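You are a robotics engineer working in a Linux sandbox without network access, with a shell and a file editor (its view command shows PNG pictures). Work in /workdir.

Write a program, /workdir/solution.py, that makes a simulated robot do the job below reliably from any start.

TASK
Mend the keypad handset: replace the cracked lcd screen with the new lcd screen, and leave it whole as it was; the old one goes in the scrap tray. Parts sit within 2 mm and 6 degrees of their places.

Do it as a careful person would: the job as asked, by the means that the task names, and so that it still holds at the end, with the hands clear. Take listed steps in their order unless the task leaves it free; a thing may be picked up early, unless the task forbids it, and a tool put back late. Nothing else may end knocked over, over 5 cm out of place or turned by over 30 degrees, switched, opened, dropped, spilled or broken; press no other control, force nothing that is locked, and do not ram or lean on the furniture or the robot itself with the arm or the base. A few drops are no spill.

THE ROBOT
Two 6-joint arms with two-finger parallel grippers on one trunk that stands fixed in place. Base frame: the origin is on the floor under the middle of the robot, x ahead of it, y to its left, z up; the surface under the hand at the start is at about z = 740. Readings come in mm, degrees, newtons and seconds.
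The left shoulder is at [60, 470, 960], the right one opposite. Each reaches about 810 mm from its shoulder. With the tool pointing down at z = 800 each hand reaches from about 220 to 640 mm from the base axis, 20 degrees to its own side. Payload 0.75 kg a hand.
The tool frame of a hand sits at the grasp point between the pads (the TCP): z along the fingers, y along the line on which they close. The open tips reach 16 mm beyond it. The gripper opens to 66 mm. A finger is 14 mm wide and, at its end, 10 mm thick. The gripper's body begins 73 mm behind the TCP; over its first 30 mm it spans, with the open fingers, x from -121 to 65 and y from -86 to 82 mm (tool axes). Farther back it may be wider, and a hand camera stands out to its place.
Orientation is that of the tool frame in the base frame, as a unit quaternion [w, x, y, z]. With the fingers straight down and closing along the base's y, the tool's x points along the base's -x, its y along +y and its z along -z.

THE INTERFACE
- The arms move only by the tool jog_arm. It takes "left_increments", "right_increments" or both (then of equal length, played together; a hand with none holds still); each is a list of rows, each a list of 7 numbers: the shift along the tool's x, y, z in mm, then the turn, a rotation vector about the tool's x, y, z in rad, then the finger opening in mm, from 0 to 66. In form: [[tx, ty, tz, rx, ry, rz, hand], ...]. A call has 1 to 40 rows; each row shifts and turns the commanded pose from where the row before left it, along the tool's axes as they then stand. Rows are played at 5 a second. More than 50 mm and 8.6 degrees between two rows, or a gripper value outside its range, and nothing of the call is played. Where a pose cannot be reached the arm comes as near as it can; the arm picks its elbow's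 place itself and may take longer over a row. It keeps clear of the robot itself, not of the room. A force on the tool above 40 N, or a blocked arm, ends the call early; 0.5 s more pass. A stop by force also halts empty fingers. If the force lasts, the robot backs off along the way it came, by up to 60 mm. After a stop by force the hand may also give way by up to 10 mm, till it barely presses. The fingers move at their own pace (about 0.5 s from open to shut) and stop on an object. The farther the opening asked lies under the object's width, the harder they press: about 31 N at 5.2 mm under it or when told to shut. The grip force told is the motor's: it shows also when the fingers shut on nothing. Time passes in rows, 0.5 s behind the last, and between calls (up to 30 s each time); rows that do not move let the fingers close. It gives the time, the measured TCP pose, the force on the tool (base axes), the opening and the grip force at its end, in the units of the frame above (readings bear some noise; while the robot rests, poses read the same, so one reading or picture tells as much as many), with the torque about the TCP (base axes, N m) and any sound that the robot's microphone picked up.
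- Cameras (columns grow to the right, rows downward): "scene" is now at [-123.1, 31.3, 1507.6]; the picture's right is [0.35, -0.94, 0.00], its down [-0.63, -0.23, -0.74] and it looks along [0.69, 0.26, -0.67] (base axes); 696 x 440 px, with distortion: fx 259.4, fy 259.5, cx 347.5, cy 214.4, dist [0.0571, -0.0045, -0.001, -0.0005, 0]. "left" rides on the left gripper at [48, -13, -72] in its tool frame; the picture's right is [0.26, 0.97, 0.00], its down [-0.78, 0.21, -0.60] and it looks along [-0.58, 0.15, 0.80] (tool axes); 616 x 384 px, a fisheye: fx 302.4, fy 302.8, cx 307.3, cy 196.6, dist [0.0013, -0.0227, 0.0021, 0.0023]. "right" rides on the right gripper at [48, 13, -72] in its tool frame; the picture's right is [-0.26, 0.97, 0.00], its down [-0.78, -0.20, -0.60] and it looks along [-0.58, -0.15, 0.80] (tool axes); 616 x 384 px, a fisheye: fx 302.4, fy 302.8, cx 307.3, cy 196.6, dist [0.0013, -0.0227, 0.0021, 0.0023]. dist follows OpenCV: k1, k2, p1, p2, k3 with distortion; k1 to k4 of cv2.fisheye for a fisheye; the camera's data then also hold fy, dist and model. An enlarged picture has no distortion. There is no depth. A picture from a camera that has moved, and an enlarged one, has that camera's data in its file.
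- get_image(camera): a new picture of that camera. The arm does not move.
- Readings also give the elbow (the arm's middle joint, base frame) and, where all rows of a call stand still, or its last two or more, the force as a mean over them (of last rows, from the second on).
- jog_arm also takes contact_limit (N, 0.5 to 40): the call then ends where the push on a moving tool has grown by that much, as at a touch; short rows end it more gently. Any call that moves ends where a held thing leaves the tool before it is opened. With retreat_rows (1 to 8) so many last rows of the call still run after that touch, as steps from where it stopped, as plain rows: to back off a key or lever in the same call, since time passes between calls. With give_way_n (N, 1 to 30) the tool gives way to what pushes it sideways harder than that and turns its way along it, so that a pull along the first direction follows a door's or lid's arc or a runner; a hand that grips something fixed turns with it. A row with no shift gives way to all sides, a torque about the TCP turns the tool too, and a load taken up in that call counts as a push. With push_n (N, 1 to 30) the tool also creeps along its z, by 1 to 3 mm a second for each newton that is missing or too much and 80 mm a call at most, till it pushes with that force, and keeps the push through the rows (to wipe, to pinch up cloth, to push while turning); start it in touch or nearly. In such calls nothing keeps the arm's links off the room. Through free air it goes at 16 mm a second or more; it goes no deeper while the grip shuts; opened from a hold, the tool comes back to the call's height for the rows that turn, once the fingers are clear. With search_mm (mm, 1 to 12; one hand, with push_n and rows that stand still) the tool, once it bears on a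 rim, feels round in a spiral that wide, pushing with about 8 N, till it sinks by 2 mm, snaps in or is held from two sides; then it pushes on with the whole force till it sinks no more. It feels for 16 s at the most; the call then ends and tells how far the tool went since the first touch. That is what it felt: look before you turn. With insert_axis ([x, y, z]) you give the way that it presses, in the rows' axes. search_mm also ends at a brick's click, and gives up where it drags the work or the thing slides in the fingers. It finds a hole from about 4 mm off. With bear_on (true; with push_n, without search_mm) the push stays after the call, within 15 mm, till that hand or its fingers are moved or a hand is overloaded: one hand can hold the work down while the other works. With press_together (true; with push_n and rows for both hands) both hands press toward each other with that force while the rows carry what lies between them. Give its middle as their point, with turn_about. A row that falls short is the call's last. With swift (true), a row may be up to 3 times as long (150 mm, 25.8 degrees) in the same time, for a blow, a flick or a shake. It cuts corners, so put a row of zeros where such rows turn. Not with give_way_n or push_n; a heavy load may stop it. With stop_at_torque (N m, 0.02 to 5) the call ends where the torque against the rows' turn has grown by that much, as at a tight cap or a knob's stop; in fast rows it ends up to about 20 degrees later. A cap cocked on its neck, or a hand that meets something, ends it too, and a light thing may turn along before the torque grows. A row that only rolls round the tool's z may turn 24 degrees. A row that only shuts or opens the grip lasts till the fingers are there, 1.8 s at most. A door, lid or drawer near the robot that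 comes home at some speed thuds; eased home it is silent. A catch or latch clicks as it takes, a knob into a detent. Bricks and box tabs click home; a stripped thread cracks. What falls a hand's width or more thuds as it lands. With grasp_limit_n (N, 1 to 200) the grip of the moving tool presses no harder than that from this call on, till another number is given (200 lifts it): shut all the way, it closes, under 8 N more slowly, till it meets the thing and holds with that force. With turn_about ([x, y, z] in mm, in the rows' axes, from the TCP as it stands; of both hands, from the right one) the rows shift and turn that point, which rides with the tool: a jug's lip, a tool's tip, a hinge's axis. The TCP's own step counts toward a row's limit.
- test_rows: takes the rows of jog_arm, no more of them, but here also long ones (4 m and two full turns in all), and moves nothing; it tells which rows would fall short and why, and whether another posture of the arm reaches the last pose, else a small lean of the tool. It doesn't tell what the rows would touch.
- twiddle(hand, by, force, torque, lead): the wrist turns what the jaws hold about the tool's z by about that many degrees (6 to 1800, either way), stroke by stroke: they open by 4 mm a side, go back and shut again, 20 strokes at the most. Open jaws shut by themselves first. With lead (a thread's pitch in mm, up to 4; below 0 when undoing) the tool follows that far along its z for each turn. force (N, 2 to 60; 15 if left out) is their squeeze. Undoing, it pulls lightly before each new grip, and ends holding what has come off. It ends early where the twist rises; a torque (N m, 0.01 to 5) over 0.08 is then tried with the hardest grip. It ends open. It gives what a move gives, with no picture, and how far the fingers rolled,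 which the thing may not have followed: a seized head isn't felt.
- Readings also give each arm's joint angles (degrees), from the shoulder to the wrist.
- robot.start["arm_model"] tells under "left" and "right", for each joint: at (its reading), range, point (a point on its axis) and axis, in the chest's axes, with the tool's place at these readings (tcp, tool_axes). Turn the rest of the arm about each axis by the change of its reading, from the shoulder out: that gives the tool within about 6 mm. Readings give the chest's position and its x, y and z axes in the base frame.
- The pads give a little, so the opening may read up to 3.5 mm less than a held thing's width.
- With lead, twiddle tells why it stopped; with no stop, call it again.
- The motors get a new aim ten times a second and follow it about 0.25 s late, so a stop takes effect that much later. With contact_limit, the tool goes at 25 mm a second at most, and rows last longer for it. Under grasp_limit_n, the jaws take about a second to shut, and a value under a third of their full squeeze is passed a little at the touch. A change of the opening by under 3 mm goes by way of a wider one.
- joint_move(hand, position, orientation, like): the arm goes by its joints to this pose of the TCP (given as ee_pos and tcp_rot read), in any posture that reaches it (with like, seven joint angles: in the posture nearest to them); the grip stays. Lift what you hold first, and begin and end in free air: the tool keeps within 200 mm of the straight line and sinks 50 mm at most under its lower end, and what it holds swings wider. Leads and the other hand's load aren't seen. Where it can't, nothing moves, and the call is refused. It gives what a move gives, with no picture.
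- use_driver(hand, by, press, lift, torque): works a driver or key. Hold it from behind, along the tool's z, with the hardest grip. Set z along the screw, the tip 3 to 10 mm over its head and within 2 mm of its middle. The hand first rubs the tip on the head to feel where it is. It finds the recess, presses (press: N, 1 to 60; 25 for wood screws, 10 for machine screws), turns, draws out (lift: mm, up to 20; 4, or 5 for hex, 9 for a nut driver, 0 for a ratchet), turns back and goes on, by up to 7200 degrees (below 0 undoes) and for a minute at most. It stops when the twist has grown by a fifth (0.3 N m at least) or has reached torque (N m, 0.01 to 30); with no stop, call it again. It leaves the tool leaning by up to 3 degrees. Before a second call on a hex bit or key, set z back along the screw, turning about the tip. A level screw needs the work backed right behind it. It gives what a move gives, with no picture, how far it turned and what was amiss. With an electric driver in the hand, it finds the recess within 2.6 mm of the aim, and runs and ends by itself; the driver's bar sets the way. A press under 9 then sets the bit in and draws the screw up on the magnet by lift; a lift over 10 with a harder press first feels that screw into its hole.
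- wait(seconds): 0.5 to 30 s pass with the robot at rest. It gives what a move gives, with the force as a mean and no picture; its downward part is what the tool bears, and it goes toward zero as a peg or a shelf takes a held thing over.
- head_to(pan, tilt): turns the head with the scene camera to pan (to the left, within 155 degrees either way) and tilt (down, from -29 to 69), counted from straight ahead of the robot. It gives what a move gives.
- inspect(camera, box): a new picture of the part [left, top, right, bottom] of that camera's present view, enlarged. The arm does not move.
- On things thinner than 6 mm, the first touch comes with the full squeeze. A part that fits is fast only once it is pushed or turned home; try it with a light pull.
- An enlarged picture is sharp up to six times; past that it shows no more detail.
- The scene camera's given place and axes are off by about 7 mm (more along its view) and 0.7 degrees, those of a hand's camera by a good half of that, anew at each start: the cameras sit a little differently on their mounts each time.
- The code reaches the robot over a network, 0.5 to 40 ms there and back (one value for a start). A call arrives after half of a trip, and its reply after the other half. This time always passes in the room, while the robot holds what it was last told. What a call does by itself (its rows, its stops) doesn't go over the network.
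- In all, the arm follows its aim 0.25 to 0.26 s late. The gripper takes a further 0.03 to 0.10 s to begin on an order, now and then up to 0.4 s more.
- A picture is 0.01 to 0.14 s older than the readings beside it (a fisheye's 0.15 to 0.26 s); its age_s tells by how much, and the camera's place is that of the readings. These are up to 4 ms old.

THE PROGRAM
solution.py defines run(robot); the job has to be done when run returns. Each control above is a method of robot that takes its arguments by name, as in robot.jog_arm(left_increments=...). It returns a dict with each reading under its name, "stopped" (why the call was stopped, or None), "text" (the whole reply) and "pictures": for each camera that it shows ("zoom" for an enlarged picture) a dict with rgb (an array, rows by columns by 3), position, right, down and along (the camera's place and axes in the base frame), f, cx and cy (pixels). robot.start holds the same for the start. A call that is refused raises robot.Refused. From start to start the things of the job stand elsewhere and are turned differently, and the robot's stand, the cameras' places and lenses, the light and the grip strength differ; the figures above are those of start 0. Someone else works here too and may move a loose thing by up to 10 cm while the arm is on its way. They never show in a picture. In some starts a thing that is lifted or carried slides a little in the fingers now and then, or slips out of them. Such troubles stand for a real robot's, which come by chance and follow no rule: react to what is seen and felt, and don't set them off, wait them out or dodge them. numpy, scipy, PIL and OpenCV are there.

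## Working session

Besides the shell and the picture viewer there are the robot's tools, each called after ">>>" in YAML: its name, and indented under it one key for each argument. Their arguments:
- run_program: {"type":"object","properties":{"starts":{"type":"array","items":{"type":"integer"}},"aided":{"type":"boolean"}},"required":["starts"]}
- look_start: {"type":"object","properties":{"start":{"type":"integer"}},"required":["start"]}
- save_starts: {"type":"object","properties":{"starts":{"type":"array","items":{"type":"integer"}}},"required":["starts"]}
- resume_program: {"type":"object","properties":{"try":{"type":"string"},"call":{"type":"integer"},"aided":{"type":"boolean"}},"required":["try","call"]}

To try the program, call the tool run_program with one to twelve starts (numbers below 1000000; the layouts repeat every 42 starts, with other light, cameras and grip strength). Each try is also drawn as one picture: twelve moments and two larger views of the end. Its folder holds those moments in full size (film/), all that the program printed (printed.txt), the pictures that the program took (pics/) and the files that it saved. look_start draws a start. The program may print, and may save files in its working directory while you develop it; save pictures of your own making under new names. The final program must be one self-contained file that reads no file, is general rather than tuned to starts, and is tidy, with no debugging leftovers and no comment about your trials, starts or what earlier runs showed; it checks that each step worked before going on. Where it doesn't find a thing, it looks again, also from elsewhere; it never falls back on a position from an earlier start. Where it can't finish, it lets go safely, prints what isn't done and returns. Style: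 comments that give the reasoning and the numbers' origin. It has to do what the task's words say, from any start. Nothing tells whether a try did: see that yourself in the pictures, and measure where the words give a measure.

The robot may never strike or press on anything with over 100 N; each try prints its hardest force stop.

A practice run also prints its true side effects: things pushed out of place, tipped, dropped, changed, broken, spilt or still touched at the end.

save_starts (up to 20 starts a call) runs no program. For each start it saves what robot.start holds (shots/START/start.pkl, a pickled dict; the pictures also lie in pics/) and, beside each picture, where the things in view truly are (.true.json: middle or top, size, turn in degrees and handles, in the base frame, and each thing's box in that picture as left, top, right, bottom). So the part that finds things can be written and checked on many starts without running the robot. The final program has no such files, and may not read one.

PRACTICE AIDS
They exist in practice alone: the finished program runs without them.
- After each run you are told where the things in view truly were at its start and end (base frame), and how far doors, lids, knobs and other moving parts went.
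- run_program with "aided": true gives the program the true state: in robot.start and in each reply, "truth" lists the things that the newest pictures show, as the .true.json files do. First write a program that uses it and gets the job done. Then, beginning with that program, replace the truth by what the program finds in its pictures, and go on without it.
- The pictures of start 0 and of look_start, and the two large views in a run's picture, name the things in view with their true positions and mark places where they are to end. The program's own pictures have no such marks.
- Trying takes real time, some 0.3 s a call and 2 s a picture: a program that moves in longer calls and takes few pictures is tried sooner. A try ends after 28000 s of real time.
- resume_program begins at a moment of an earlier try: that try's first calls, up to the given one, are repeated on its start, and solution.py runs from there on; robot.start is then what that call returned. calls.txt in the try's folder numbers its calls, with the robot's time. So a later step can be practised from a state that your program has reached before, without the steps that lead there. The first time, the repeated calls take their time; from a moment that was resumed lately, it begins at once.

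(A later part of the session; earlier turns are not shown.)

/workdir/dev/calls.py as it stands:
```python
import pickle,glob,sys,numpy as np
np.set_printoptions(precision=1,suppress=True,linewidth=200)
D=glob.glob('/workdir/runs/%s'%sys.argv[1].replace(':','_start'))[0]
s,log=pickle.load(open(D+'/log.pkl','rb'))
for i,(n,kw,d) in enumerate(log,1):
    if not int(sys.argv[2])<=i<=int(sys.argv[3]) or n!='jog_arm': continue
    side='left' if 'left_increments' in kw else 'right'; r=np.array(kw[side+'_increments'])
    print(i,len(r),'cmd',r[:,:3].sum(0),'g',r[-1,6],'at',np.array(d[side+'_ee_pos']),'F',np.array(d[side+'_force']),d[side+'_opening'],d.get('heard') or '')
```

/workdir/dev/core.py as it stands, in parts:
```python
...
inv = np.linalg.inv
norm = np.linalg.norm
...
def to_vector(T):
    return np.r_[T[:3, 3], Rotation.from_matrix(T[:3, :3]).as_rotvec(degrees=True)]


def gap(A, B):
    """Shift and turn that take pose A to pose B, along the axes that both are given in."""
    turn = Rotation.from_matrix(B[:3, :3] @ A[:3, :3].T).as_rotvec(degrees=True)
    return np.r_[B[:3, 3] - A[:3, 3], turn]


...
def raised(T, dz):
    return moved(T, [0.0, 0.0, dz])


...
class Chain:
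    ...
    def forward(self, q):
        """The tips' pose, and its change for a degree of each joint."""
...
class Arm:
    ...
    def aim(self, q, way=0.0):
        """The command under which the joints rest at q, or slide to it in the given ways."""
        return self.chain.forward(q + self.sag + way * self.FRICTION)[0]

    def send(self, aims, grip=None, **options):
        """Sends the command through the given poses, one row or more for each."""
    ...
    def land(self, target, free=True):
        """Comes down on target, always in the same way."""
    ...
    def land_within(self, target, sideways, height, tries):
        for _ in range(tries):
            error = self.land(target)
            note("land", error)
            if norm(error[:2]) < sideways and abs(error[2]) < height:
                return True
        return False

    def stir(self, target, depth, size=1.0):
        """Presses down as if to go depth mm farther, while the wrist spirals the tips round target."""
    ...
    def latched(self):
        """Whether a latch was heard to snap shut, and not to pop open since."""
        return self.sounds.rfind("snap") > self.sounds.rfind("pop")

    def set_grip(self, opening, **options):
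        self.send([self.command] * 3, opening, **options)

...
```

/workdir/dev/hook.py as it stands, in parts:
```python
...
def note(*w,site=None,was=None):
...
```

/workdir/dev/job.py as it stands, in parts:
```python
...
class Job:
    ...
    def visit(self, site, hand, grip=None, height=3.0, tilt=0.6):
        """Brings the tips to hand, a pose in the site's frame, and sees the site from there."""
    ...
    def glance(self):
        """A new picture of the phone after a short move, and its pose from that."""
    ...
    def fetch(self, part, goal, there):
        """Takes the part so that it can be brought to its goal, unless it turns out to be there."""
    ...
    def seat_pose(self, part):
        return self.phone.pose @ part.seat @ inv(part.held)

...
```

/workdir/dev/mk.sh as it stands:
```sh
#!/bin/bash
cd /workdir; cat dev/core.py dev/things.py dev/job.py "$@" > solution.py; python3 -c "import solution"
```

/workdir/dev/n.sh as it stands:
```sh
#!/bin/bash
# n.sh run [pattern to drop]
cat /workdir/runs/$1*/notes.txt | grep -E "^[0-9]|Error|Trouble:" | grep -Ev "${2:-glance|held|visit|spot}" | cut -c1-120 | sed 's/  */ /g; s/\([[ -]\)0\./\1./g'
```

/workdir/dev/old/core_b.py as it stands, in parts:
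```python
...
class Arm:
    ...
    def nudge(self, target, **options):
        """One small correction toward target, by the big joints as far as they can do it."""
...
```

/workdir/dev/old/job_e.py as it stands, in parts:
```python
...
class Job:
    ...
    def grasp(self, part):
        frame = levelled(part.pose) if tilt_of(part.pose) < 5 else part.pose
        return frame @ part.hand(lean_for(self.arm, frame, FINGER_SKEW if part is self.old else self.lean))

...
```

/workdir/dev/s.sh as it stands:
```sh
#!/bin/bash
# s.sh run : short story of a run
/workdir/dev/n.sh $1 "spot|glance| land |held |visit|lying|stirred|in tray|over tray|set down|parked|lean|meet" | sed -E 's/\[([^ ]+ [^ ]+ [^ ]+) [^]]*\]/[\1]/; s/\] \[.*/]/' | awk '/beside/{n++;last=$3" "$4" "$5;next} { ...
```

>>> run_program:
  starts: [12,10,9,11]
  aided: true

```text
start 12: the program ran to its end; ended at 380 s after 191 calls; force stops 0; side effects: none; picture: runs/031_start12/film.png
truly, at the start (base frame, mm): new lcd screen middle [362.0, -279.0, 755.0], turned -73.0 degrees; keypad phone middle [415.0, -100.0, 767.0], turned -90.0 degrees; keypad middle [387.0, -100.0, 774.0], turned -90.0 degrees; phone front middle [415.0, -100.0, 772.0], turned -90.0 degrees; cracked lcd screen middle [439.0, -100.0, 772.0], turned -90.0 degrees; scrap top [435.0, 80.0, 744.0], turned -65.0 degrees; scrap tray middle [435.0, 80.0, 751.0], turned -65.0 degrees; spare screen board middle [412.0, -293.0, 750.0], turned -73.0 degrees; phone holder middle [415.0, -100.0, 753.0], turned -90.0 degrees; keypad phone leaflet middle [710.0, -25.0, 873.0], turned -104.0 degrees; replacement screen middle [355.0, -583.0, 754.0], turned -90.0 degrees; pressure plate middle [515.0, -583.0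, 757.0], turned -90.0 degrees
truly, at the end (base frame, mm): new lcd screen middle [439.0, -100.0, 772.0], turned -90.0 degrees; keypad phone middle [415.0, -100.0, 767.0], turned -90.0 degrees; keypad middle [387.0, -100.0, 774.0], turned -90.0 degrees; screen bezel middle [439.0, -100.0, 773.0], turned -90.0 degrees; phone front middle [415.0, -100.0, 772.0], turned -90.0 degrees; cracked lcd screen middle [433.0, 82.0, 746.0], turned -29.0 degrees; scrap top [435.0, 80.0, 744.0], turned -65.0 degrees; spare screen board middle [413.0, -293.0, 750.0], turned -73.0 degrees; folded blue t-shirt middle [455.0, 496.0, 769.0], turned -89.0 degrees; folded blue t-shirt middle [461.0, 488.0, 749.0], turned -91.0 degrees; replacement screen middle [355.0, -583.0, 754.0], turned -90.0 degrees; phone holder middle [415.0, -100.0, 753.0], turned -90.0 degrees; scrap tray middle [435.0, 80.0, 751.0], turned -65.0 degrees; pressure plate middle [515.0, -583.0, 757.0], turned -90.0 degrees; purple phone middle [355.0, -675.0, 757.0], turned -90.0 degrees; phone board middle [435.0, -675.0, 746.0], turned -90.0 degrees
calls 191 downs 3 stirs 5 lands 13 []

start 10: the program ran to its end; ended at 518 s after 261 calls; force stops 0; side effects: none; picture: runs/031_start10/film.png
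truly, at the start (base frame, mm): new lcd screen middle [333.0, -230.0, 755.0], turned -108.0 degrees; keypad phone middle [365.0, -100.0, 767.0], turned -90.0 degrees; keypad middle [337.0, -100.0, 774.0], turned -90.0 degrees; screen bezel middle [389.0, -100.0, 773.0], turned -90.0 degrees; phone front middle [365.0, -100.0, 772.0], turned -90.0 degrees; cracked lcd screen middle [389.0, -100.0, 772.0], turned -90.0 degrees; scrap top [382.0, 98.0, 744.0], turned -75.0 degrees; spare screen board middle [366.0, -270.0, 750.0], turned -108.0 degrees; scrap tray middle [382.0, 98.0, 751.0], turned -75.0 degrees; phone holder middle [365.0, -100.0, 753.0], turned -90.0 degrees; pressure plate middle [465.0, -583.0, 757.0], turned -90.0 degrees; replacement screen middle [305.0, -583.0, 754.0], turned -90.0 degrees; keypad phone leaflet middle [696.0, -87.0, 873.0], turned -95.0 degrees; foam pad middle [465.0, -675.0, 755.0], turned -90.0 degrees; phone board middle [385.0, -675.0, 746.0], turned -90.0 degrees; purple phone middle [305.0, -675.0, 757.0], turned -90.0 degrees
truly, at the end (base frame, mm): new lcd screen middle [389.0, -100.0, 772.0], turned -90.0 degrees; keypad phone middle [365.0, -100.0, 767.0], turned -90.0 degrees; keypad middle [337.0, -100.0, 774.0], turned -90.0 degrees; screen bezel middle [389.0, -100.0, 773.0], turned -90.0 degrees; phone front middle [365.0, -100.0, 772.0], turned -90.0 degrees; cracked lcd screen middle [377.0, 95.0, 746.0], turned -28.0 degrees; scrap top [382.0, 98.0, 744.0], turned -75.0 degrees; spare screen board middle [366.0, -270.0, 750.0], turned -108.0 degrees; folded blue t-shirt middle [405.0, 496.0, 769.0], turned -89.0 degrees; folded blue t-shirt middle [411.0, 488.0, 749.0], turned -91.0 degrees; phone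 holder middle [365.0, -100.0, 753.0], turned -90.0 degrees; replacement screen middle [305.0, -583.0, 754.0], turned -90.0 degrees; scrap tray middle [382.0, 98.0, 751.0], turned -75.0 degrees; pressure plate middle [465.0, -583.0, 757.0], turned -90.0 degrees; purple phone middle [305.0, -675.0, 757.0], turned -90.0 degrees; phone board middle [385.0, -675.0, 746.0], turned -90.0 degrees
calls 261 downs 6 stirs 14 lands 25 ['176   TROUBLE the bezel has not stayed in its seat', '194   TROUBLE the right arm was stopped: stopped in row 1 (right hand): the held thing lef']

start 9: the program ran to its end; ended at 689 s after 344 calls; force stops 0; side effects: none; picture: runs/031_start9/film.png
truly, at the start (base frame, mm): new lcd screen middle [322.0, -175.0, 755.0], turned -81.0 degrees; keypad phone middle [365.0, 0.0, 767.0], turned -90.0 degrees; keypad middle [337.0, 0.0, 774.0], turned -90.0 degrees; phone front middle [365.0, 0.0, 772.0], turned -90.0 degrees; cracked lcd screen middle [389.0, 0.0, 772.0], turned -90.0 degrees; scrap top [316.0, 139.0, 744.0], turned -112.0 degrees; spare screen board middle [370.0, -196.0, 750.0], turned -81.0 degrees; scrap tray middle [316.0, 139.0, 751.0], turned -112.0 degrees; phone holder middle [365.0, 0.0, 753.0], turned -90.0 degrees; keypad phone leaflet middle [636.0, -29.0, 873.0], turned -105.0 degrees; replacement screen middle [305.0, -483.0, 754.0], turned -90.0 degrees; pressure plate middle [465.0, -483.0, 757.0], turned -90.0 degrees
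truly, at the end (base frame, mm): new lcd screen middle [389.0, 0.0, 772.0], turned -90.0 degrees; keypad phone middle [365.0, 0.0, 767.0], turned -90.0 degrees; keypad middle [337.0, 0.0, 774.0], turned -90.0 degrees; screen bezel middle [389.0, 0.0, 773.0], turned -90.0 degrees; phone front middle [365.0, 0.0, 772.0], turned -90.0 degrees; cracked lcd screen middle [312.0, 135.0, 746.0], turned -147.0 degrees; scrap top [316.0, 139.0, 744.0], turned -112.0 degrees; replacement screen middle [305.0, -483.0, 754.0], turned -90.0 degrees; spare screen board middle [370.0, -196.0, 750.0], turned -81.0 degrees; scrap tray middle [316.0, 139.0, 751.0], turned -112.0 degrees; pressure plate middle [465.0, -483.0, 757.0], turned -90.0 degrees; purple phone middle [305.0, -575.0, 757.0], turned -90.0 degrees; phone board middle [385.0, -575.0, 746.0], turned -90.0 degrees; folded blue t-shirt middle [405.0, 596.0, 769.0], turned -89.0 degrees; folded blue t-shirt middle [411.0, 588.0, 749.0], turned -91.0 degrees; foam pad middle [465.0, -575.0, 755.0], turned -90.0 degrees
calls 344 downs 14 stirs 46 lands 32 ['280   TROUBLE the bezel does not go into its seat']

start 11: the program ran to its end; ended at 387 s after 194 calls; force stops 0; side effects: none; picture: runs/031_start11/film.png
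truly, at the start (base frame, mm): new lcd screen middle [497.0, -239.0, 755.0], turned -62.0 degrees; keypad phone middle [465.0, -50.0, 767.0], turned -90.0 degrees; keypad middle [437.0, -50.0, 774.0], turned -90.0 degrees; phone front middle [465.0, -50.0, 772.0], turned -90.0 degrees; cracked lcd screen middle [489.0, -50.0, 772.0], turned -90.0 degrees; scrap top [500.0, 115.0, 744.0], turned -102.0 degrees; scrap tray middle [500.0, 115.0, 751.0], turned -102.0 degrees; phone holder middle [465.0, -50.0, 753.0], turned -90.0 degrees; spare screen board middle [549.0, -243.0, 750.0], turned -62.0 degrees; replacement screen middle [405.0, -533.0, 754.0], turned -90.0 degrees
truly, at the end (base frame, mm): new lcd screen middle [489.0, -50.0, 772.0], turned -90.0 degrees; keypad phone middle [465.0, -50.0, 767.0], turned -90.0 degrees; keypad middle [437.0, -50.0, 774.0], turned -90.0 degrees; screen bezel middle [489.0, -50.0, 773.0], turned -90.0 degrees; phone front middle [465.0, -50.0, 772.0], turned -90.0 degrees; cracked lcd screen middle [493.0, 108.0, 746.0], turned -38.0 degrees; scrap top [500.0, 115.0, 744.0], turned -102.0 degrees; replacement screen middle [405.0, -533.0, 754.0], turned -90.0 degrees; spare screen board middle [549.0, -243.0, 750.0], turned -62.0 degrees; folded blue t-shirt middle [505.0, 546.0, 769.0], turned -89.0 degrees; folded blue t-shirt middle [511.0, 538.0, 749.0], turned -91.0 degrees; scrap tray middle [500.0, 115.0, 751.0], turned -102.0 degrees; purple phone middle [405.0, -625.0, 757.0], turned -90.0 degrees; phone holder middle [465.0, -50.0, 753.0], turned -90.0 degrees; pressure plate middle [565.0, -533.0, 757.0], turned -90.0 degrees; phone board middle [485.0, -625.0, 746.0], turned -90.0 degrees
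calls 194 downs 3 stirs 4 lands 15 []
```

```bash
cd /workdir; sed -i 's/spot|glance| land |held |visit|lying/spot|glance| land |held |site |chose|calibrated|lying/' dev/s.sh; for s in 12 10 9 11; do echo "## $s"; dev/s.sh 031_start$s 2600; done
```

```text
## 12
 met right [1.04 -.82 -.07]]
16 park front: 2x[-1.11 .08 -.04] gripped 49.5 pop
41 park bezel: 2x[-.14 .12 .02] pop gripped 40.1
65 scrap cracked: 4x[.60 -.13 .67] gripped 34.8
95 seat new: 1x[-.11 -.05 .03] gripped 35.3 down [-.06 -.05 .77] at [.20 -.13 .87]
120 seat bezel: 2x[.82 .23 .44] gripped 40.0 down [.11 .07 .17] at [.30 .33 2.72] at [.08 .39 .84] snap at [-.15 .15 -.05]
150 seat front: 5x[.06 .13 -.73] gripped 49.5 down [-.34 -.17 .63] at [-.27 -.39 2.77] at [-.22 -.41 2.17] at [.11 .03 1.23] snap at [-.01 .02 -.00]
## 10
 met right [-1.49 .40 .11]]
16 park front: 4x[.43 .19 .28] gripped 49.3 pop
44 park bezel: 2x[-.49 -.12 -.24] gripped 39.9 pop
68 scrap cracked: 2x[-.02 .28 .49] gripped 34.8
96 seat new: 1x[.58 -.02 .45] gripped 34.7 down [.46 .47 .83] at [.43 .37 1.04] at [.25 .26 -.12]
122 seat bezel: 1x[-.07 -.02 .06] gripped 39.6 down [-.28 -.32 -.44] at [.19 -.34 2.58] at [-.09 -.03 .60] at [.24 .22 .40] at [.35 .23 .29] at [.38 .16 .21] down [-.21 -.29 .30] at [.04 -.52 2.68] at [.20 .27 .70] at [.48 .11 .12] at [.44 .01 .01] at [.43 .03 .04] down [-.01 .10 -.46] at [.01 -.01 1.51] at [.67 .06 -.21] snap at [.37 .20 .11] pop TROUBLE the bezel has not stayed in its seat
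176 seat bezel: 2x[.01 -.05 -.33] snap gripped 39.7 pop
194 seat bezel: k58 found bezel 80/92+0 [24.69 .08 1.10] 2x[.29 -.12 -.08] gripped 40.1 down [-.34 -.26 .21] at [-.37 -.62 3.10] at [-.11 .03 .90] snap at [.02 .07 -.21]
229 seat front: 1x[.88 -.14 .19] gripped 49.5 down [-.16 -.24 .02] at [-.20 -.29 2.40] snap at [.07 .04 .09]
## 9
 met right [.22 .12 -.03]]
16 park front: 3x[-.75 -.10 .61] gripped 49.1 pop
43 park bezel: 5x[.64 -.31 .46] gripped 39.7 pop
75 scrap cracked: met left [-1.21 -3.55 .10]] 1x[-.36 .21 .33] gripped 34.7
108 seat new: 3x[.37 .27 -.47] gripped 34.9 down [-.21 -.48 .30] at [-.39 -.20 .89]
140 seat bezel: 1x[-.57 -.34 -.00] gripped 40.2 down [.24 .10 .06] at [.06 -.14 2.69] at [.13 .44 .91] at [.34 1.16 .95] at [.27 1.37 1.06] at [.24 .56 1.30] down [.07 -.36 -.48] at [.07 -.33 2.20] at [.22 .37 .41] at [.29 .46 .48] at [.29 .47 .39] at [.28 .43 .55] down [.10 .23 -.94] at [-.10 .27 1.39] at [.19 .50 .44] at [.29 .46 .52] at [.27 .45 .57] at [.29 .45 .58] down [.40 .29 -.57] at [.30 .29 1.67] at [.22 .46 .57] at [.25 .13 .74] at [.32 .45 .63] at [.28 .44 .67] down [.03 -.02 .12] at [.03 .08 2.62] at [.28 .38 .65] at [.32 .22 .51] at [.27 .42 .64] at [.30 .48 .59] down [-.02 .39 .03] at [-.29 .17 2.82] at [.28 .43 .67] at [.29 .48 .60] at [.17 .53 .93] at [.36 .83 1.00] down [.15 -.40 -.19] at [-.04 -.15 2.20] at [-.11 -.31 .73] at [.58 .25 -.01] at [.49 .23 .07] at [.63 .23 -.10] down [-.54 .04 -.72] at [-.65 .02 1.95] at [.26 .44 .40] at [.25 .39 .54] at [.29 .45 .61] at [.27 .44 .66] down [-.41 .02 .46] at [-.48 -.38 2.72] at [.25 .38 .76] at [.27 .42 .53] at [.31 .45 .48] at [.30 .45 .53] down [-.32 -.11 .29] at [-.08 .40 2.96] at [.28 .29 .53] at [.26 .43 .46] at [.27 .42 .50] at [.30 .46 .44] TROUBLE the bezel does not go into its seat
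280 seat bezel: down [-.03 -.19 -.13] at [-.15 -.37 2.59] at [-.16 .29 .43] at [.25 .46 .34] at [.25 .47 .38] at [.27 .41 .50] down [-.52 .11 -.62] at [-.66 -.05 1.93] snap at [.01 .13 .24]
309 seat front: 4x[-.26 -.19 .15] gripped 49.0 down [.19 -.24 -.15] at [-.01 -.16 1.74] snap at [.04 -.02 -.05]
## 11
 met right [-1.47 1.70 .25]]
16 park front: 2x[.52 .29 -.01] gripped 48.9 pop
40 park bezel: 2x[-.65 -.32 -.30] gripped 39.8 pop
65 scrap cracked: 4x[.43 .26 .39] gripped 34.7
95 seat new: 2x[-.19 .11 -.36] gripped 34.7 down [.14 .08 .77] at [.02 .07 1.16] at [.23 .51 .99]
123 seat bezel: 3x[.30 -.23 .12] gripped 39.8 down [-.42 -.10 -.01] at [-.56 -.04 2.70] at [.34 .61 1.07] snap at [-.18 .09 -.27]
157 seat front: 5x[-.38 -.16 -.69] gripped 49.4 down [.04 -.05 .15] at [.20 -.15 2.36] snap at [.08 .01 .02]
```

```bash
cd /workdir; dev/n.sh 031_start9 "glance|site|spot| land " | awk '$1>=150 && $1<=200 || $1>=280 && $1<=310' | cut -c1-100 | grep -v held; echo; dev/n.sh 031_start10 "glance|site|spot| land " | awk '$1>=160 && $1<=196' | cut -c1-100; python3 dev/calls.py 031:10 166 178
```

```text
150 gripped 40.2
159 down [.24 .10 .06 -.15 -.03 .04] [-8.30 -12.50 2.40]
160 at [.06 -.14 2.69 -.37 -.02 .05]
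161 stirred [2.10 3.70 3.80]
162 at [.13 .44 .91 -.51 -.13 .02]
163 stirred [3.70 4.90 6.60]
164 at [.34 1.16 .95 -.92 .02 .17]
165 stirred [-2.00 -2.30 4.90]
166 at [.27 1.37 1.06 -1.16 .04 .17]
167 stirred [-7.30 -12.00 4.30]
168 at [.24 .56 1.30 -1.68 -.04 .23]
173 down [.07 -.36 -.48 .23 .03 .23] [-7.10 -11.00 1.80]
174 at [.07 -.33 2.20 .20 .02 .17]
175 stirred [3.10 6.30 5.20]
176 at [.22 .37 .41 .46 -.21 .33]
177 stirred [-2.50 -2.70 6.30]
178 at [.29 .46 .48 .11 -.14 .23]
179 stirred [4.70 7.10 6.30]
180 at [.29 .47 .39 .02 -.23 .22]
181 stirred [-2.10 -2.00 6.00]
182 at [.28 .43 .55 -.13 -.28 .21]
185 down [.10 .23 -.94 .06 .05 -.09] [-8.50 -12.90 2.10]
186 at [-.10 .27 1.39 .17 -.06 .03]
187 stirred [2.30 4.50 5.20]
188 at [.19 .50 .44 .11 -.16 .02]
189 stirred [.10 -.20 5.90]
190 at [.29 .46 .52 -.11 -.33 .19]
191 stirred [-3.40 -5.80 5.70]
192 at [.27 .45 .57 -.16 -.21 .12]
193 stirred [-5.00 -6.50 5.40]
194 at [.29 .45 .58 -.25 -.13 .13]
198 down [.40 .29 -.57 .14 .11 .02] [-8.30 -11.80 1.40]
199 at [.30 .29 1.67 .22 -.10 .15]
200 stirred [-1.90 -3.30 4.70]
280 at [.30 .46 .44 -.10 -.16 .19]
280 TROUBLE the bezel does not go into its seat
280 ===== seat bezel
290 down [-.03 -.19 -.13 .11 .16 .05] [-8.20 -11.70 1.70]
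291 at [-.15 -.37 2.59 .19 .28 -.05]
292 stirred [-4.20 -6.70 3.30]
293 at [-.16 .29 .43 .45 -.10 .07]
294 stirred [-1.50 -2.70 6.70]
295 at [.25 .46 .34 .38 -.21 .18]
296 stirred [-4.80 -7.20 4.40]
297 at [.25 .47 .38 .19 -.29 .09]
298 stirred [.90 1.80 5.60]
299 at [.27 .41 .50 -.01 -.19 .16]
302 down [-.52 .11 -.62 .19 -.03 .06] [-8.50 -12.40 1.20]
303 at [-.66 -.05 1.93 -.01 .13 .00]
304 >> heard: snap
304 stirred [3.60 4.70 4.20]
305 at [.01 .13 .24 .17 -.16 .08]
309 k110 lying bezel 83/92+0 [23.68 .08 .10 .07 .02 .12]
309 ===== seat front
309 chose right (0, 0) -6.0 True -6

160 stirred [2.30 1.70 5.10]
161 k47 held bezel 79/92+0 [.02 -.01 -.04 .05 -.02 .05]
161 at [.44 .01 .01 -.29 -.62 .06]
162 stirred [-4.10 -4.40 5.10]
163 k48 held bezel 79/92+0 [-.02 -.00 -.01 .06 .02 -.00]
163 at [.43 .03 .04 -.34 -.68 .09]
166 k49 held bezel 80/92+0 [-.07 .05 .09 .04 .18 -.07]
167 down [-.01 .10 -.46 .12 .11 .02] [-6.60 -7.80 2.30]
168 k50 held bezel 70/92+0 [.31 -.33 -.76 .45 -1.17 .45]
168 at [.01 -.01 1.51 .59 -1.22 .59]
169 stirred [-2.00 -2.50 3.40]
170 k51 held bezel 77/92+0 [-.02 .11 .25 .05 .40 -.12]
170 at [.67 .06 -.21 .57 -.79 .48]
171 >> heard: snap
171 stirred [-4.20 -4.80 2.70]
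172 k52 held bezel 72/92+0 [-.28 .22 .48 -.71 .80 -.37]
172 at [.37 .20 .11 -.30 .08 .15]
173 >> heard: pop
176 k53 lying bezel 92/92+0 [24.14 .17 -.11 -.01 -.08 .06]
176 TROUBLE the bezel has not stayed in its seat
176 ===== seat bezel
179 chose right (0, 0) -4.0 True -8
181 chose right (0, 0) -4.0 True -8
187 beside [.95 .58 -.97]
189 beside [.01 -.05 -.33]
190 >> heard: snap
191 gripped 39.7
192 >> heard: pop
194 >> stopped in row 1 (right hand): the held thing left the tool; the commanded pose is now the me
194 TROUBLE the right arm was stopped: stopped in row 1 (right hand): the held thing left the tool; 
194 ===== seat bezel
167 11 cmd [1.8 0.3 3.7] g 0.0 at [ 393.7 -101.3  787.2] F [-6.6 -7.8  2.3] 39.6 
169 18 cmd [ 4.2 -1.2  4.3] g 0.0 at [ 394.  -101.3  785.5] F [-2.  -2.5  3.4] 39.6 
171 18 cmd [ 0.4 -0.1  1.6] g 0.0 at [ 394.  -101.4  785.4] F [-4.2 -4.8  2.7] 39.6 snap
173 3 cmd [0. 0. 0.] g 46.6 at [ 394.2 -101.5  785.7] F [-0.5 -1.4  1.1] 46.8 pop
174 10 cmd [ -5.4   3.4 -21.5] g 46.6 at [395.6 -99.9 795.1] F [ 6.8  6.6 -3.3] 46.8 
175 8 cmd [ -1.9   0.2 -19.8] g 46.6 at [ 394.3 -100.4  815.2] F [ 3.2  4.9 -2.9] 46.8 
177 2 cmd [-0.3  0.  -3. ] g 54.8 at [ 395.1 -101.1  815.2] F [ 5.2  5.7 -4.4] 54.5 
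178 4 cmd [ -2.7   0.1 -29.9] g 54.8 at [ 394.1 -102.6  841.3] F [-0.4 -0.2 -4.9] 54.5 
```

```bash
cd /workdir; cat > dev/x4.py <<'EOF'

def _nudge(self, shift, depth):
    q, start = self.q, self.tips
    J = self.chain.forward(q)[1]
    step = np.array([0, 1.0, 0.9, 0, 0, 0]) * depth / -J[2, 1]
    unit = shift / max(norm(shift), 1e-6)
    way = np.array([0, 1.0, 0, 0, 0, 0])
    for n, extra in enumerate((0.4, 1.2, 2.0, 2.8, 3.6)):
        step[3:5] = np.linalg.solve(J[:2, 3:5], shift + extra * unit)
        self.send([self.aim(q + step, way)] * 2)
        if self.latched() or gap(start, self.tips)[:2] @ unit > norm(shift):
            break
    note("nudged", n, gap(start, self.tips)[:3], self.force)
Arm.nudge=_nudge
def _trial(self, part, variant):
    arm=self.arm
    arm.land_within(raised(self.seat_pose(part), part.rim + 2.5), 0.9, 1.0, 3)
    self.glance()
    arm.sounds = ""
    error = arm.land(raised(self.seat_pose(part), part.rim - 1.2 if variant in 'AB' else 0.0), free=False)
    note("down", variant, error, arm.force)
    for stirs in range(7):
        self.glance()
        at = to_vector(inv(self.phone.pose @ part.seat) @ arm.tips @ part.held)
        note("at", at)
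        if arm.latched():
            arm.set_grip(part.grasp.width+6); kept=arm.latched()
            note("RESULT", variant, stirs, kept)
            if kept:
                arm.set_grip(0, grasp_limit_n=7); arm.set_grip(0, grasp_limit_n=200)
                return
            arm.set_grip(0, grasp_limit_n=7); arm.set_grip(0, grasp_limit_n=200)
            return
        if norm(at[:2]) > 2.2 or stirs == 6:
            note("RESULT", variant, 9, False); return
        if variant=='A' or variant=='B' and at[2]>1.5: arm.stir(self.seat_pose(part), 1.5)
        else: arm.nudge(gap(arm.tips, self.seat_pose(part))[:2], max(at[2],0)+1.0)
_seat=Job.seat
def _s(self, part):
    if part is not self.bezel: return _seat(self, part)
    self.fetch(part, self.reaches_seat, self.fell_in)
    arm=self.arm
    self.visit(self.phone, raised(part.seat, 24) @ inv(part.held))
    arm.land(raised(self.seat_pose(part), part.rim + 6))
    for k in range(24):
        _trial(self, part, 'BC'[k%2])
        note("hold", to_vector(inv(part.grasp.hand)@inv(part.held)))
    raise SystemError
Job.seat=_s
EOF
dev/mk.sh dev/hook.py dev/x4.py
```

```text
(no output)
```

>>> run_program:
  starts: [9,0]
  aided: true

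```text
start 9: the program ran to its end; ended at 684 s after 412 calls; force stops 0; side effects: kp bezel is still touched; picture: runs/032_start9/film.png
truly, at the start (base frame, mm): new lcd screen middle [322.0, -175.0, 755.0], turned -81.0 degrees; keypad phone middle [365.0, 0.0, 767.0], turned -90.0 degrees; keypad middle [337.0, 0.0, 774.0], turned -90.0 degrees; phone front middle [365.0, 0.0, 772.0], turned -90.0 degrees; cracked lcd screen middle [389.0, 0.0, 772.0], turned -90.0 degrees; scrap top [316.0, 139.0, 744.0], turned -112.0 degrees; spare screen board middle [370.0, -196.0, 750.0], turned -81.0 degrees; scrap tray middle [316.0, 139.0, 751.0], turned -112.0 degrees; phone holder middle [365.0, 0.0, 753.0], turned -90.0 degrees; keypad phone leaflet middle [636.0, -29.0, 873.0], turned -105.0 degrees; replacement screen middle [305.0, -483.0, 754.0], turned -90.0 degrees; pressure plate middle [465.0, -483.0, 757.0], turned -90.0 degrees
truly, at the end (base frame, mm): new lcd screen middle [389.0, -1.0, 772.0], turned -91.0 degrees; keypad phone middle [365.0, -1.0, 767.0], turned -91.0 degrees; keypad middle [337.0, -1.0, 774.0], turned -91.0 degrees; screen bezel middle [389.0, -1.0, 773.0], turned -91.0 degrees; phone front middle [377.0, -230.0, 757.0], turned -81.0 degrees; cracked lcd screen middle [308.0, 129.0, 746.0], turned -147.0 degrees; scrap top [316.0, 139.0, 744.0], turned -112.0 degrees; phone holder middle [365.0, -1.0, 753.0], turned -91.0 degrees; scrap tray middle [316.0, 139.0, 751.0], turned -112.0 degrees; spare screen board middle [370.0, -196.0, 750.0], turned -81.0 degrees; keypad phone leaflet middle [636.0, -29.0, 873.0], turned -105.0 degrees; folded blue t-shirt middle [405.0, 596.0, 769.0], turned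 -89.0 degrees; folded blue t-shirt middle [411.0, 588.0, 749.0], turned -91.0 degrees
~~~^^
  File "solution.py", line 1372, in mend
    step(part)
    ~~~~^^^^^^
  File "solution.py", line 1482, in _s
    raise SystemError
SystemError

calls 412 downs 1 stirs 1 lands 40 ['97   TROUBLE the left arm was stopped: stopped in row 5 (left hand): the held thing left t']

start 0: the program ran to its end; ended at 1085 s after 825 calls; force stops 0; side effects: kp body is still touched; kp bezel is still touched; picture: runs/032_start0/film.png
truly, at the start (base frame, mm): new lcd screen middle [358.0, -122.0, 755.0], turned -104.0 degrees; keypad middle [387.0, 0.0, 774.0], turned -90.0 degrees; phone front middle [415.0, 0.0, 772.0], turned -90.0 degrees; cracked lcd screen middle [439.0, 0.0, 772.0], turned -90.0 degrees; scrap top [416.0, 205.0, 744.0], turned -59.0 degrees; spare screen board middle [394.0, -160.0, 750.0], turned -104.0 degrees; scrap tray middle [416.0, 205.0, 751.0], turned -59.0 degrees; phone holder middle [415.0, 0.0, 753.0], turned -90.0 degrees; keypad phone leaflet middle [668.0, 77.0, 873.0], turned -74.0 degrees; replacement screen middle [355.0, -483.0, 754.0], turned -90.0 degrees
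truly, at the end (base frame, mm): new lcd screen middle [440.0, 0.0, 772.0], turned -90.0 degrees; keypad phone middle [415.0, 0.0, 767.0], turned -90.0 degrees; keypad middle [387.0, 0.0, 774.0], turned -90.0 degrees; screen bezel middle [441.0, 1.0, 775.0], turned -90.0 degrees; phone front middle [387.0, -193.0, 757.0], turned -104.0 degrees; cracked lcd screen middle [419.0, 204.0, 746.0], turned -126.0 degrees; scrap top [417.0, 206.0, 744.0], turned -59.0 degrees; phone holder middle [415.0, 0.0, 753.0], turned -90.0 degrees; spare screen board middle [394.0, -160.0, 750.0], turned -104.0 degrees; scrap tray middle [417.0, 206.0, 751.0], turned -59.0 degrees; keypad phone leaflet middle [668.0, 77.0, 873.0], turned -74.0 degrees; folded blue t-shirt middle [455.0, 596.0, 769.0], turned -89.0 degrees; folded blue t-shirt middle [461.0, 588.0, 749.0], turned -91.0 degrees
~~~^^
  File "solution.py", line 1372, in mend
    step(part)
    ~~~~^^^^^^
  File "solution.py", line 1482, in _s
    raise SystemError
SystemError

calls 825 downs 1 stirs 0 lands 37 []
```

```bash
cd /workdir; cat > dev/xs.sh <<'EOF'
grep -E " (down|at|nudged|RESULT|hold) " /workdir/runs/$1/notes.txt | grep -v "set down" | sed 's/  */ /g; s/\([[ -]\)0\./\1./g' | awk '$2=="down"{printf "\n%s:",$3} $2=="at"{printf " %s %s %s]",$3,$4,$5} $2=="nudged"{printf " n%s",$3} $2=="RESULT"{printf " => %s %s",$4,$5} $2=="hold"{printf " hold %s %s %s p%s",$3,$4,$5,$7}END{print ""}' | cut -c1-260
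EOF
chmod +x dev/xs.sh; dev/xs.sh 032_start9; dev/xs.sh 032_start0; dev/s.sh 032_start9 400 | sed -n 4,6p
```

```text
[.45: [.35 -.50 1.55] [.09 .21 .52]
B: [.65 .21 2.41] [-.12 .08 -.12] => 1 True hold [-.76 .09 -1.68 p.76
C: [.94 .36 .33] n1 [-.13 .08 -.10] => 1 True hold [-.67 .08 -1.41 p.97
B: [.20 .43 2.17] [-.13 .09 -.09] => 1 True hold [.10 .08 -1.58 p1.53
C: [-.16 -.46 1.77] n0 [.12 .26 .49] => 1 True hold [.49 .06 -1.65 p1.70
B: [-.01 -.31 2.55] [-.17 .10 -.03] => 1 True hold [1.03 .06 -1.97 p2.10
C: [.14 .13 1.07] n2 [-.16 .09 -.04] => 1 True hold [1.29 .05 -2.00 p2.06
B: [.10 .05 3.25] [-.10 .14 .08] => 1 True hold [2.27 .02 -2.23 p2.32
C: [.04 .38 1.08] n0 [-.16 .08 .01] => 1 True hold [2.55 .05 -2.19 p2.10
B: [-.05 -.16 1.81] [-.16 .08 -.07] => 1 True hold [2.80 -.01 -.80 p2.22
C: [.33 .57 1.32] n2 [-.10 .02 .13] => 1 True hold [2.64 -.03 -.87 p2.30
B: [.06 .45 2.77] [-.16 .11 -.05] => 1 True hold [2.78 -.02 -1.14 p2.16
C: [.22 .32 .97] n0 [-.14 .12 .13] => 1 True hold [2.79 -.03 -1.23 p1.91
B: [-.12 -.69 3.20] [-.15 .09 -.11] => 1 True hold [4.33 -.00 -1.82 p1.18
C: [.47 .18 1.34] n1 [-.33 -.26 .72] n0 [-.16 .09 -.10] => 2 True hold [4.96 .03 -2.08 p1.48
B: [2.55 .96 3.88] => 9 False hold [4.82 .07 -2.28 p-13.13
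C: [.59 .39 1.18] n2 [.01 .05 -.22] => 1 True hold [4.98 .06 -2.48 p-13.08
B: [.22 .14 1.77] [.12 .11 -.10] => 1 True hold [4.16 .06 -2.98 p-13.88
C: [.34 .67 1.14] n2 [-.19 -.32 .75] n0 [-.14 .06 -.03] => 2 True hold [4.14 .05 -2.61 p-13.17
B: [.28 .22 1.28] n0 [.03 .07 -.16] => 1 True hold [4.41 .05 -2.79 p-13.10
C: [-.09 .38 .76] n0 [-.01 -.06 .07] => 1 True hold [4.05 .06 -2.86 p-13.21
B: [.18 .14 1.77] [.34 .40 -.51] n1 [.04 .10 -.43] n4 [-.44 -.36 -.18] n1 [.41 .35 -.29] n1 [-.19 -.03 -.21] n1 [.26 .26 -.09] => 9 False hold [4.02 .11 -2.93 p-13.12
C: [.09 .32 .73] n0 [.08 .15 .14] => 1 True hold [3.99 .06 -2.88 p-13.15
B: [.25 .40 2.44] [.18 .32 -.43] n2 [-.18 -.20 -.38] n1 [.29 .05 -.24] n1 [-.25 -.07 -.29] n1 [.24 .32 -.15] n1 [-.11 -.14 -.06] => 9 False hold [3.57 .05 -2.90 p-13.82
C: [.26 .48 1.27] n0 [-.10 .09 -.32] => 1 True hold [3.61 .07 -2.99 p-14.01

[-.64: [-.62 .01 .64]
B: [-.73 .48 1.94] [-.34 .29 .97] n4 [-.31 .26 1.19] n4 [-.14 .45 1.32] n4 [-.45 .09 1.57] [-.16 1.20 1.44] n4 [-.26 .40 1.69] => 9 False hold [.00 .13 1.31 p.02
C: [-.33 .84 1.55] n4 [-.54 -.18 1.23] n1 [-.28 .65 1.15] n4 [-.37 .51 1.33] n4 [-.15 .59 1.42] n4 [-.38 .33 1.63] n4 [.04 .77 1.93] => 9 False hold [-.00 .13 1.39 p-.72
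B: [-.77 .47 2.33] [-.52 .38 .74] n4 [-.62 .21 1.10] n4 [-.37 .66 1.34] n4 [-.24 .56 1.37] n4 [-.50 .10 1.73] [-.12 1.25 1.55] => 9 False hold [-.04 .12 1.37 p-.80
C: [-.30 .96 1.42] n4 [-.64 -.20 .98] n4 [-.45 1.20 1.17] n4 [-.33 .08 1.35] n4 [-.11 .89 1.61] n4 [-.58 .07 2.16] n4 [.07 .92 2.15] => 9 False hold [-.04 .15 1.40 p-1.27
B: [-.41 .36 2.59] [-.45 .45 .83] n4 [-.73 .33 1.34] n4 [-.72 .63 1.57] [-.08 1.41 1.62] [-.21 .94 1.62] [-.05 1.28 1.64] => 9 False hold [-.11 .12 1.48 p-1.84
C: [1.70 1.32 3.79] n2 [-.09 -.25 3.12] n1 [-.19 .38 1.23] n4 [-.24 .00 1.25] n1 [.20 .67 1.16] n3 [-.54 -.18 1.57] n1 [.18 .82 1.50] => 9 False hold [-.08 .11 1.55 p-2.92
B: [.42 .62 3.93] [-.66 .22 1.42] n4 [-.57 .68 1.21] n4 [-.98 -.02 1.67] [-.23 1.13 1.50] [-.16 1.19 1.54] [-.15 1.24 1.57] => 9 False hold [-.17 .12 1.51 p-3.04
C: [1.49 1.06 3.71] n3 [-1.47 -.51 2.31] n3 [-.28 .72 1.57] n4 [.05 .29 1.50] n4 [-.14 .05 1.60] n1 [.82 1.33 1.59] n2 [-.44 .02 1.85] => 9 False hold [-.33 .11 1.85 p-4.71
B: [-.69 .42 2.26] [.28 1.41 1.30] n4 [-.89 -.38 1.52] [-.43 1.48 1.36] n4 [-.71 -.19 1.82] [-.36 1.27 1.58] [-.54 .61 1.91] => 9 False hold [-.32 .14 1.72 p-4.97
C: [-.62 .71 1.37] n4 [-.51 .80 1.46] n4 [-.33 .56 1.64] n4 [-.38 .23 2.15] n4 [-.17 .42 2.33] n4 [-.31 .42 2.66] n4 [-.31 .55 3.01] => 9 False hold [-.30 .13 1.72 p-4.99
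B: [1.06 -.10 3.94] [2.06 1.18 3.31] => 9 False hold [-.24 .13 1.73 p-5.55
C: [-.61 .61 1.49] n4 [-.02 .49 1.53] n3 [-.70 -.15 1.63] n1 [-.29 .93 1.52] n4 [-.61 -.07 1.94] n4 [-.17 1.34 2.05] n4 [-.67 .04 2.49] => 9 False hold [-.40 .15 1.79 p-5.51
B: [1.33 .81 3.84] [1.48 .79 3.36] [1.07 1.56 3.23] [.35 1.03 1.47] n3 [-.75 -.45 1.53] [-.01 1.30 1.40] n4 [-.39 .18 1.69] => 9 False hold [-.46 .14 1.96 p-6.33
C: [-.44 .78 1.53] n4 [-.05 .17 1.71] n4 [-.47 -.01 1.76] n4 [.05 1.29 1.63] n4 [-.39 .27 2.18] n4 [-.00 .63 2.33] n4 [-.13 .59 2.51] => 9 False hold [-.40 .12 1.78 p-6.27
B: [.02 .29 3.19] [-.12 1.52 1.49] n1 [-.45 .25 1.64] [-.01 1.23 1.64] [-.14 .99 1.69] [-.17 .90 1.80] [.17 1.59 1.85] => 9 False hold [-.43 .09 1.99 p-6.35
C: [-.43 .63 1.57] n4 [.01 .17 1.76] n3 [-.71 -.21 1.72] n2 [-.12 1.13 1.73] n4 [-.52 .07 1.92] n4 [.12 1.09 1.89] n4 [-.43 .35 2.29] => 9 False hold [-.49 .15 1.81 p-6.64
B: [-.03 .26 3.29] [-.03 .61 1.49] n2 [-.49 -.29 1.59] [-.24 .78 1.60] [.33 1.60 1.48] n3 [-.97 -.92 1.91] [-.18 1.08 1.86] => 9 False hold [-.52 .13 1.89 p-6.85
C: [-.53 .21 1.43] n4 [-.15 .48 1.47] n4 [-.43 .15 2.01] n4 [-.06 .59 2.13] n4 [-.57 .29 2.41] n4 [-.22 .56 2.72] n4 [-.48 .50 3.14] => 9 False hold [-.54 .12 1.81 p-6.79
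B: [-.66 .36 2.12] [-.06 .91 1.51] [.36 1.63 1.44] n3 [-1.08 -.77 1.77] [-.34 .84 1.69] [-.33 1.26 1.39] n3 [-.73 -.17 1.95] => 9 False hold [-.54 .15 1.78 p-6.86
C: [1.31 .73 3.87] n2 [-.78 -.30 1.53] n2 [.79 1.37 1.52] n4 [-.36 .06 1.57] n3 [.39 .46 1.87] n4 [-.86 -.90 2.06] n0 [.14 .46 2.10] => 9 False hold [-.56 .13 1.88 p-8.16
B: [-.19 .04 2.61] [.07 1.44 1.53] [.66 1.68 1.44] n3 [-.13 .57 1.87] [-.34 1.21 1.69] [-.18 1.20 1.72] [-.15 1.33 1.86] => 9 False hold [-.62 .14 1.88 p-8.26
C: [1.75 1.02 3.79] n2 [-.77 -.37 1.65] n0 [.32 .72 1.61] n3 [-.55 -.38 1.85] n0 [.55 .67 1.73] n2 [-.21 -.03 1.93] n0 [.60 .84 1.78] => 9 False hold [-.61 .13 1.95 p-9.39
B: [-.54 .10 2.09] [.72 1.37 1.65] [.89 1.81 1.56] [.50 1.85 1.48] n4 [-.03 .24 1.89] [-.47 1.54 1.76] [-.34 1.64 1.86] => 9 False hold [-.71 .12 1.98 p-9.54
C: [1.47 .96 3.91] n3 [-.77 -.44 1.93] n2 [.57 .67 1.75] n3 [-.94 -.17 1.88] n1 [.46 .78 1.96] n2 [-.35 -.15 2.12] n0 [.11 .17 2.26] => 9 False hold [-.70 .13 2.09 p-10.61
65 scrap cracked: met left [-1.13 -3.63 .11]] 4x[.50 -.07 .26] gripped 34.9
97 scrap cracked: k25 found cracked screen 61/61+0 [-51.20 132.84 -26.03]
105 _s new: 1x[-.38 .02 -.48] gripped 34.9 down [.45 -.39 .90] at [.35 -.50 1.55] at [.09 .21 .52]
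```

```bash
cd /workdir; dev/n.sh 032_start0 "glance|site|spot| land " | awk '$1>=120 && $1<=185' | cut -c1-100 | head -50; python3 dev/calls.py 032:0 140 160;  dev/n.sh 032_start9 "glance|site|spot| land " | awk '$1>=135 && $1<=170' | cut -c1-100 | head -30
```

```text
120 k29 held new screen 67/71+0 [.35 .41 -.04 1.04 -.10 .14]
124 k30 held new screen 70/71+0 [-.11 .01 .07 -.02 .09 -.03]
125 down [-.64 .21 .09 -.08 .10 .13] [-9.40 -12.50 2.30]
126 k31 held new screen 70/71+0 [-.01 -.01 -.02 -.03 .01 -.02]
126 at [-.62 .01 .64 -.09 -.00 .13]
130 k32 lying new screen 70/71+0 [23.21 .20 .20 .20 .16 .04]
130 ===== _s bezel
130 chose right (0, 0) -16.0 True 4
132 k33 lying bezel 76/92+0 [22.78 -139.75 -25.07 .73 .45 -13.77]
132 chose right (0, 0) -16.0 True 4
135 k34 lying bezel 77/92+0 [22.76 -139.76 -25.59 .88 .57 -13.57]
138 k35 lying bezel 69/92+0 [23.01 -139.72 -25.63 .82 .34 -13.63]
138 beside [.07 .28 -.12]
140 gripped 39.5
145 k36 held bezel 73/92+0 [.02 .47 .85 -.50 -.60 .37]
148 k37 held bezel 79/92+0 [-.22 .08 .22 .18 .23 .11]
149 down B [-.69 .52 -.39 .02 -.09 .23] [-9.60 -14.70 1.40]
150 k38 held bezel 69/92+0 [.01 -.05 -.09 -.01 .07 -.02]
150 at [-.73 .48 1.94 -.14 .19 .18]
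152 k39 held bezel 73/92+0 [.50 -.03 -.06 -.05 .49 -.13]
152 at [-.34 .29 .97 -.64 .25 .49]
157 nudged 4 [-.14 .07 .31] [-5.00 -7.50 3.60]
158 k40 held bezel 77/92+0 [.01 .03 .01 -.12 .06 -.06]
158 at [-.31 .26 1.19 -1.30 -.20 .90]
163 nudged 4 [.15 .39 .41] [.00 .10 3.60]
164 k41 held bezel 74/92+0 [-.03 .01 -.00 -.04 .03 -.03]
164 at [-.14 .45 1.32 -1.83 -.80 1.31]
169 nudged 4 [-.43 -.29 .20] [-5.80 -8.00 3.90]
170 k42 held bezel 79/92+0 [.02 .01 -.03 .04 -.01 .02]
170 at [-.45 .09 1.57 -2.43 -.96 1.34]
172 k43 held bezel 75/92+0 [.01 .02 .02 -.09 .04 -.04]
172 at [-.16 1.20 1.44 -2.43 -1.22 1.52]
177 nudged 4 [.03 -.62 .31] [5.30 9.80 7.10]
178 k44 held bezel 76/92+0 [-.07 -.01 .03 .32 .11 -.02]
178 at [-.26 .40 1.69 -2.82 -1.53 1.79]
178 RESULT B 9 False
178 hold [.00 .13 1.31 -.19 .02 .05]
180 k45 held bezel 85/92+0 [.10 -.06 -.03 -.14 -.10 .01]
181 down C [-.36 .75 1.36 .23 -.10 .10] [-9.60 -13.20 3.20]
182 k46 held bezel 69/92+0 [-.11 .06 -.01 -.18 .11 -.05]
182 at [-.33 .84 1.55 .05 -.04 .00]
140 3 cmd [0. 0. 0.] g 0.0 at [ 436.7 -131.2  763.4] F [-4.6 -5.1  3.5] 39.5 
141 10 cmd [ -5.4   4.6 -19.9] g 0.0 at [ 435.3 -132.3  771.9] F [ 1.7  2.5 -4.9] 39.5 
142 8 cmd [-2.7  0.  -8. ] g 0.0 at [ 436.3 -131.   785.3] F [-0.4 -1.  -1.5] 39.5 
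143 10 cmd [ -8.1   1.2 -26.6] g 0.0 at [ 435.9 -131.3  812.9] F [ 1.5  0.7 -2. ] 39.5 
144 13 cmd [ 20.8 137.1   1.2] g 0.0 at [434.8   8.4 812. ] F [ -6.3 -10.9   0. ] 39.5 
146 11 cmd [ 3.  -3.3 18.3] g 0.0 at [436.5   8.1 796.9] F [ -9.8 -13.1   1.9] 39.5 
147 11 cmd [2.4 0.7 1.8] g 0.0 at [436.4  10.1 794.6] F [ -8.6 -12.4   2. ] 39.5 
149 11 cmd [ 2.6 -0.9  3.7] g 0.0 at [435.9   9.7 790. ] F [ -9.6 -14.7   1.4] 39.5 
151 18 cmd [ 4.8 -0.3  3.3] g 0.0 at [435.8   9.5 789. ] F [-7.1 -8.1  3.6] 39.5 
153 2 cmd [ 0.9 -0.6  1.5] g 0.0 at [435.8   9.6 789. ] F [-3.4 -4.5  5.8] 39.5 
154 2 cmd [-0.5 -0.5  0. ] g 0.0 at [435.7   9.7 789.2] F [-2.7 -3.2  5.2] 39.5 
155 2 cmd [-0.6 -0.5  0. ] g 0.0 at [435.7   9.7 789.2] F [-7.2 -9.4  4.5] 39.5 
156 2 cmd [-0.6 -0.5  0. ] g 0.0 at [435.5   9.7 789.3] F [-6.  -7.9  4.7] 39.5 
157 2 cmd [-0.6 -0.5  0. ] g 0.0 at [435.5   9.7 789.3] F [-5.  -7.5  3.6] 39.5 
159 2 cmd [ 2.7  2.1 -0.1] g 0.0 at [435.5   9.8 789.3] F [-4.2 -5.8  4.3] 39.5 
160 2 cmd [-0.5 -0.5  0. ] g 0.0 at [435.5  10.  789.4] F [-3.3 -2.6  4.4] 39.5 
136 k35 lying bezel 91/92+0 [35.12 -162.29 -25.49 -.14 -.11 8.88]
136 chose right (0, 0) -10.0 True -2
139 k36 lying bezel 79/92+0 [35.10 -161.65 -25.42 -.06 -.09 8.96]
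142 k37 lying bezel 74/92+0 [34.93 -161.68 -25.33 -.11 -.07 8.95]
142 beside [.22 -.41 -.18]
144 k38 lying bezel 74/92+0 [35.07 -161.67 -25.36 -.12 -.11 8.92]
144 beside [-.36 .05 -.15]
146 gripped 40.0
151 k39 held bezel 86/92+0 [.00 -.07 -1.92 .08 -.38 .05]
154 k40 held bezel 74/92+0 [-.04 .00 .09 -.16 .01 -.03]
155 down B [.46 .06 -.05 -.11 .06 .17] [-9.00 -12.20 1.90]
156 k41 held bezel 77/92+0 [.11 -.06 -.19 .06 -.23 .11]
156 at [.65 .21 2.41 .16 -.33 .28]
157 >> heard: snap
158 k42 held bezel 77/92+0 [-.05 .03 .08 .09 .05 -.22]
158 at [-.12 .08 -.12 -.20 .06 .15]
159 RESULT B 1 True
161 hold [-.76 .09 -1.68 -.09 .76 -.31]
162 >> heard: pop
163 k43 held bezel 78/92+0 [.07 -.01 .30 .42 -.10 .15]
164 down C [.50 .65 1.44 -.03 .19 .16] [-9.30 -12.80 3.50]
165 k44 held bezel 76/92+0 [.66 -.38 -1.00 .57 -1.11 .55]
165 at [.94 .36 .33 .73 -1.02 .75]
167 >> heard: snap
167 nudged 1 [-.52 -.59 -1.40] [-6.40 -10.40 1.20]
168 k45 held bezel 76/92+0 [-.66 .43 .99 -.61 1.01 -.61]
168 at [-.13 .08 -.10 -.38 .27 .05]
169 RESULT C 1 True
```

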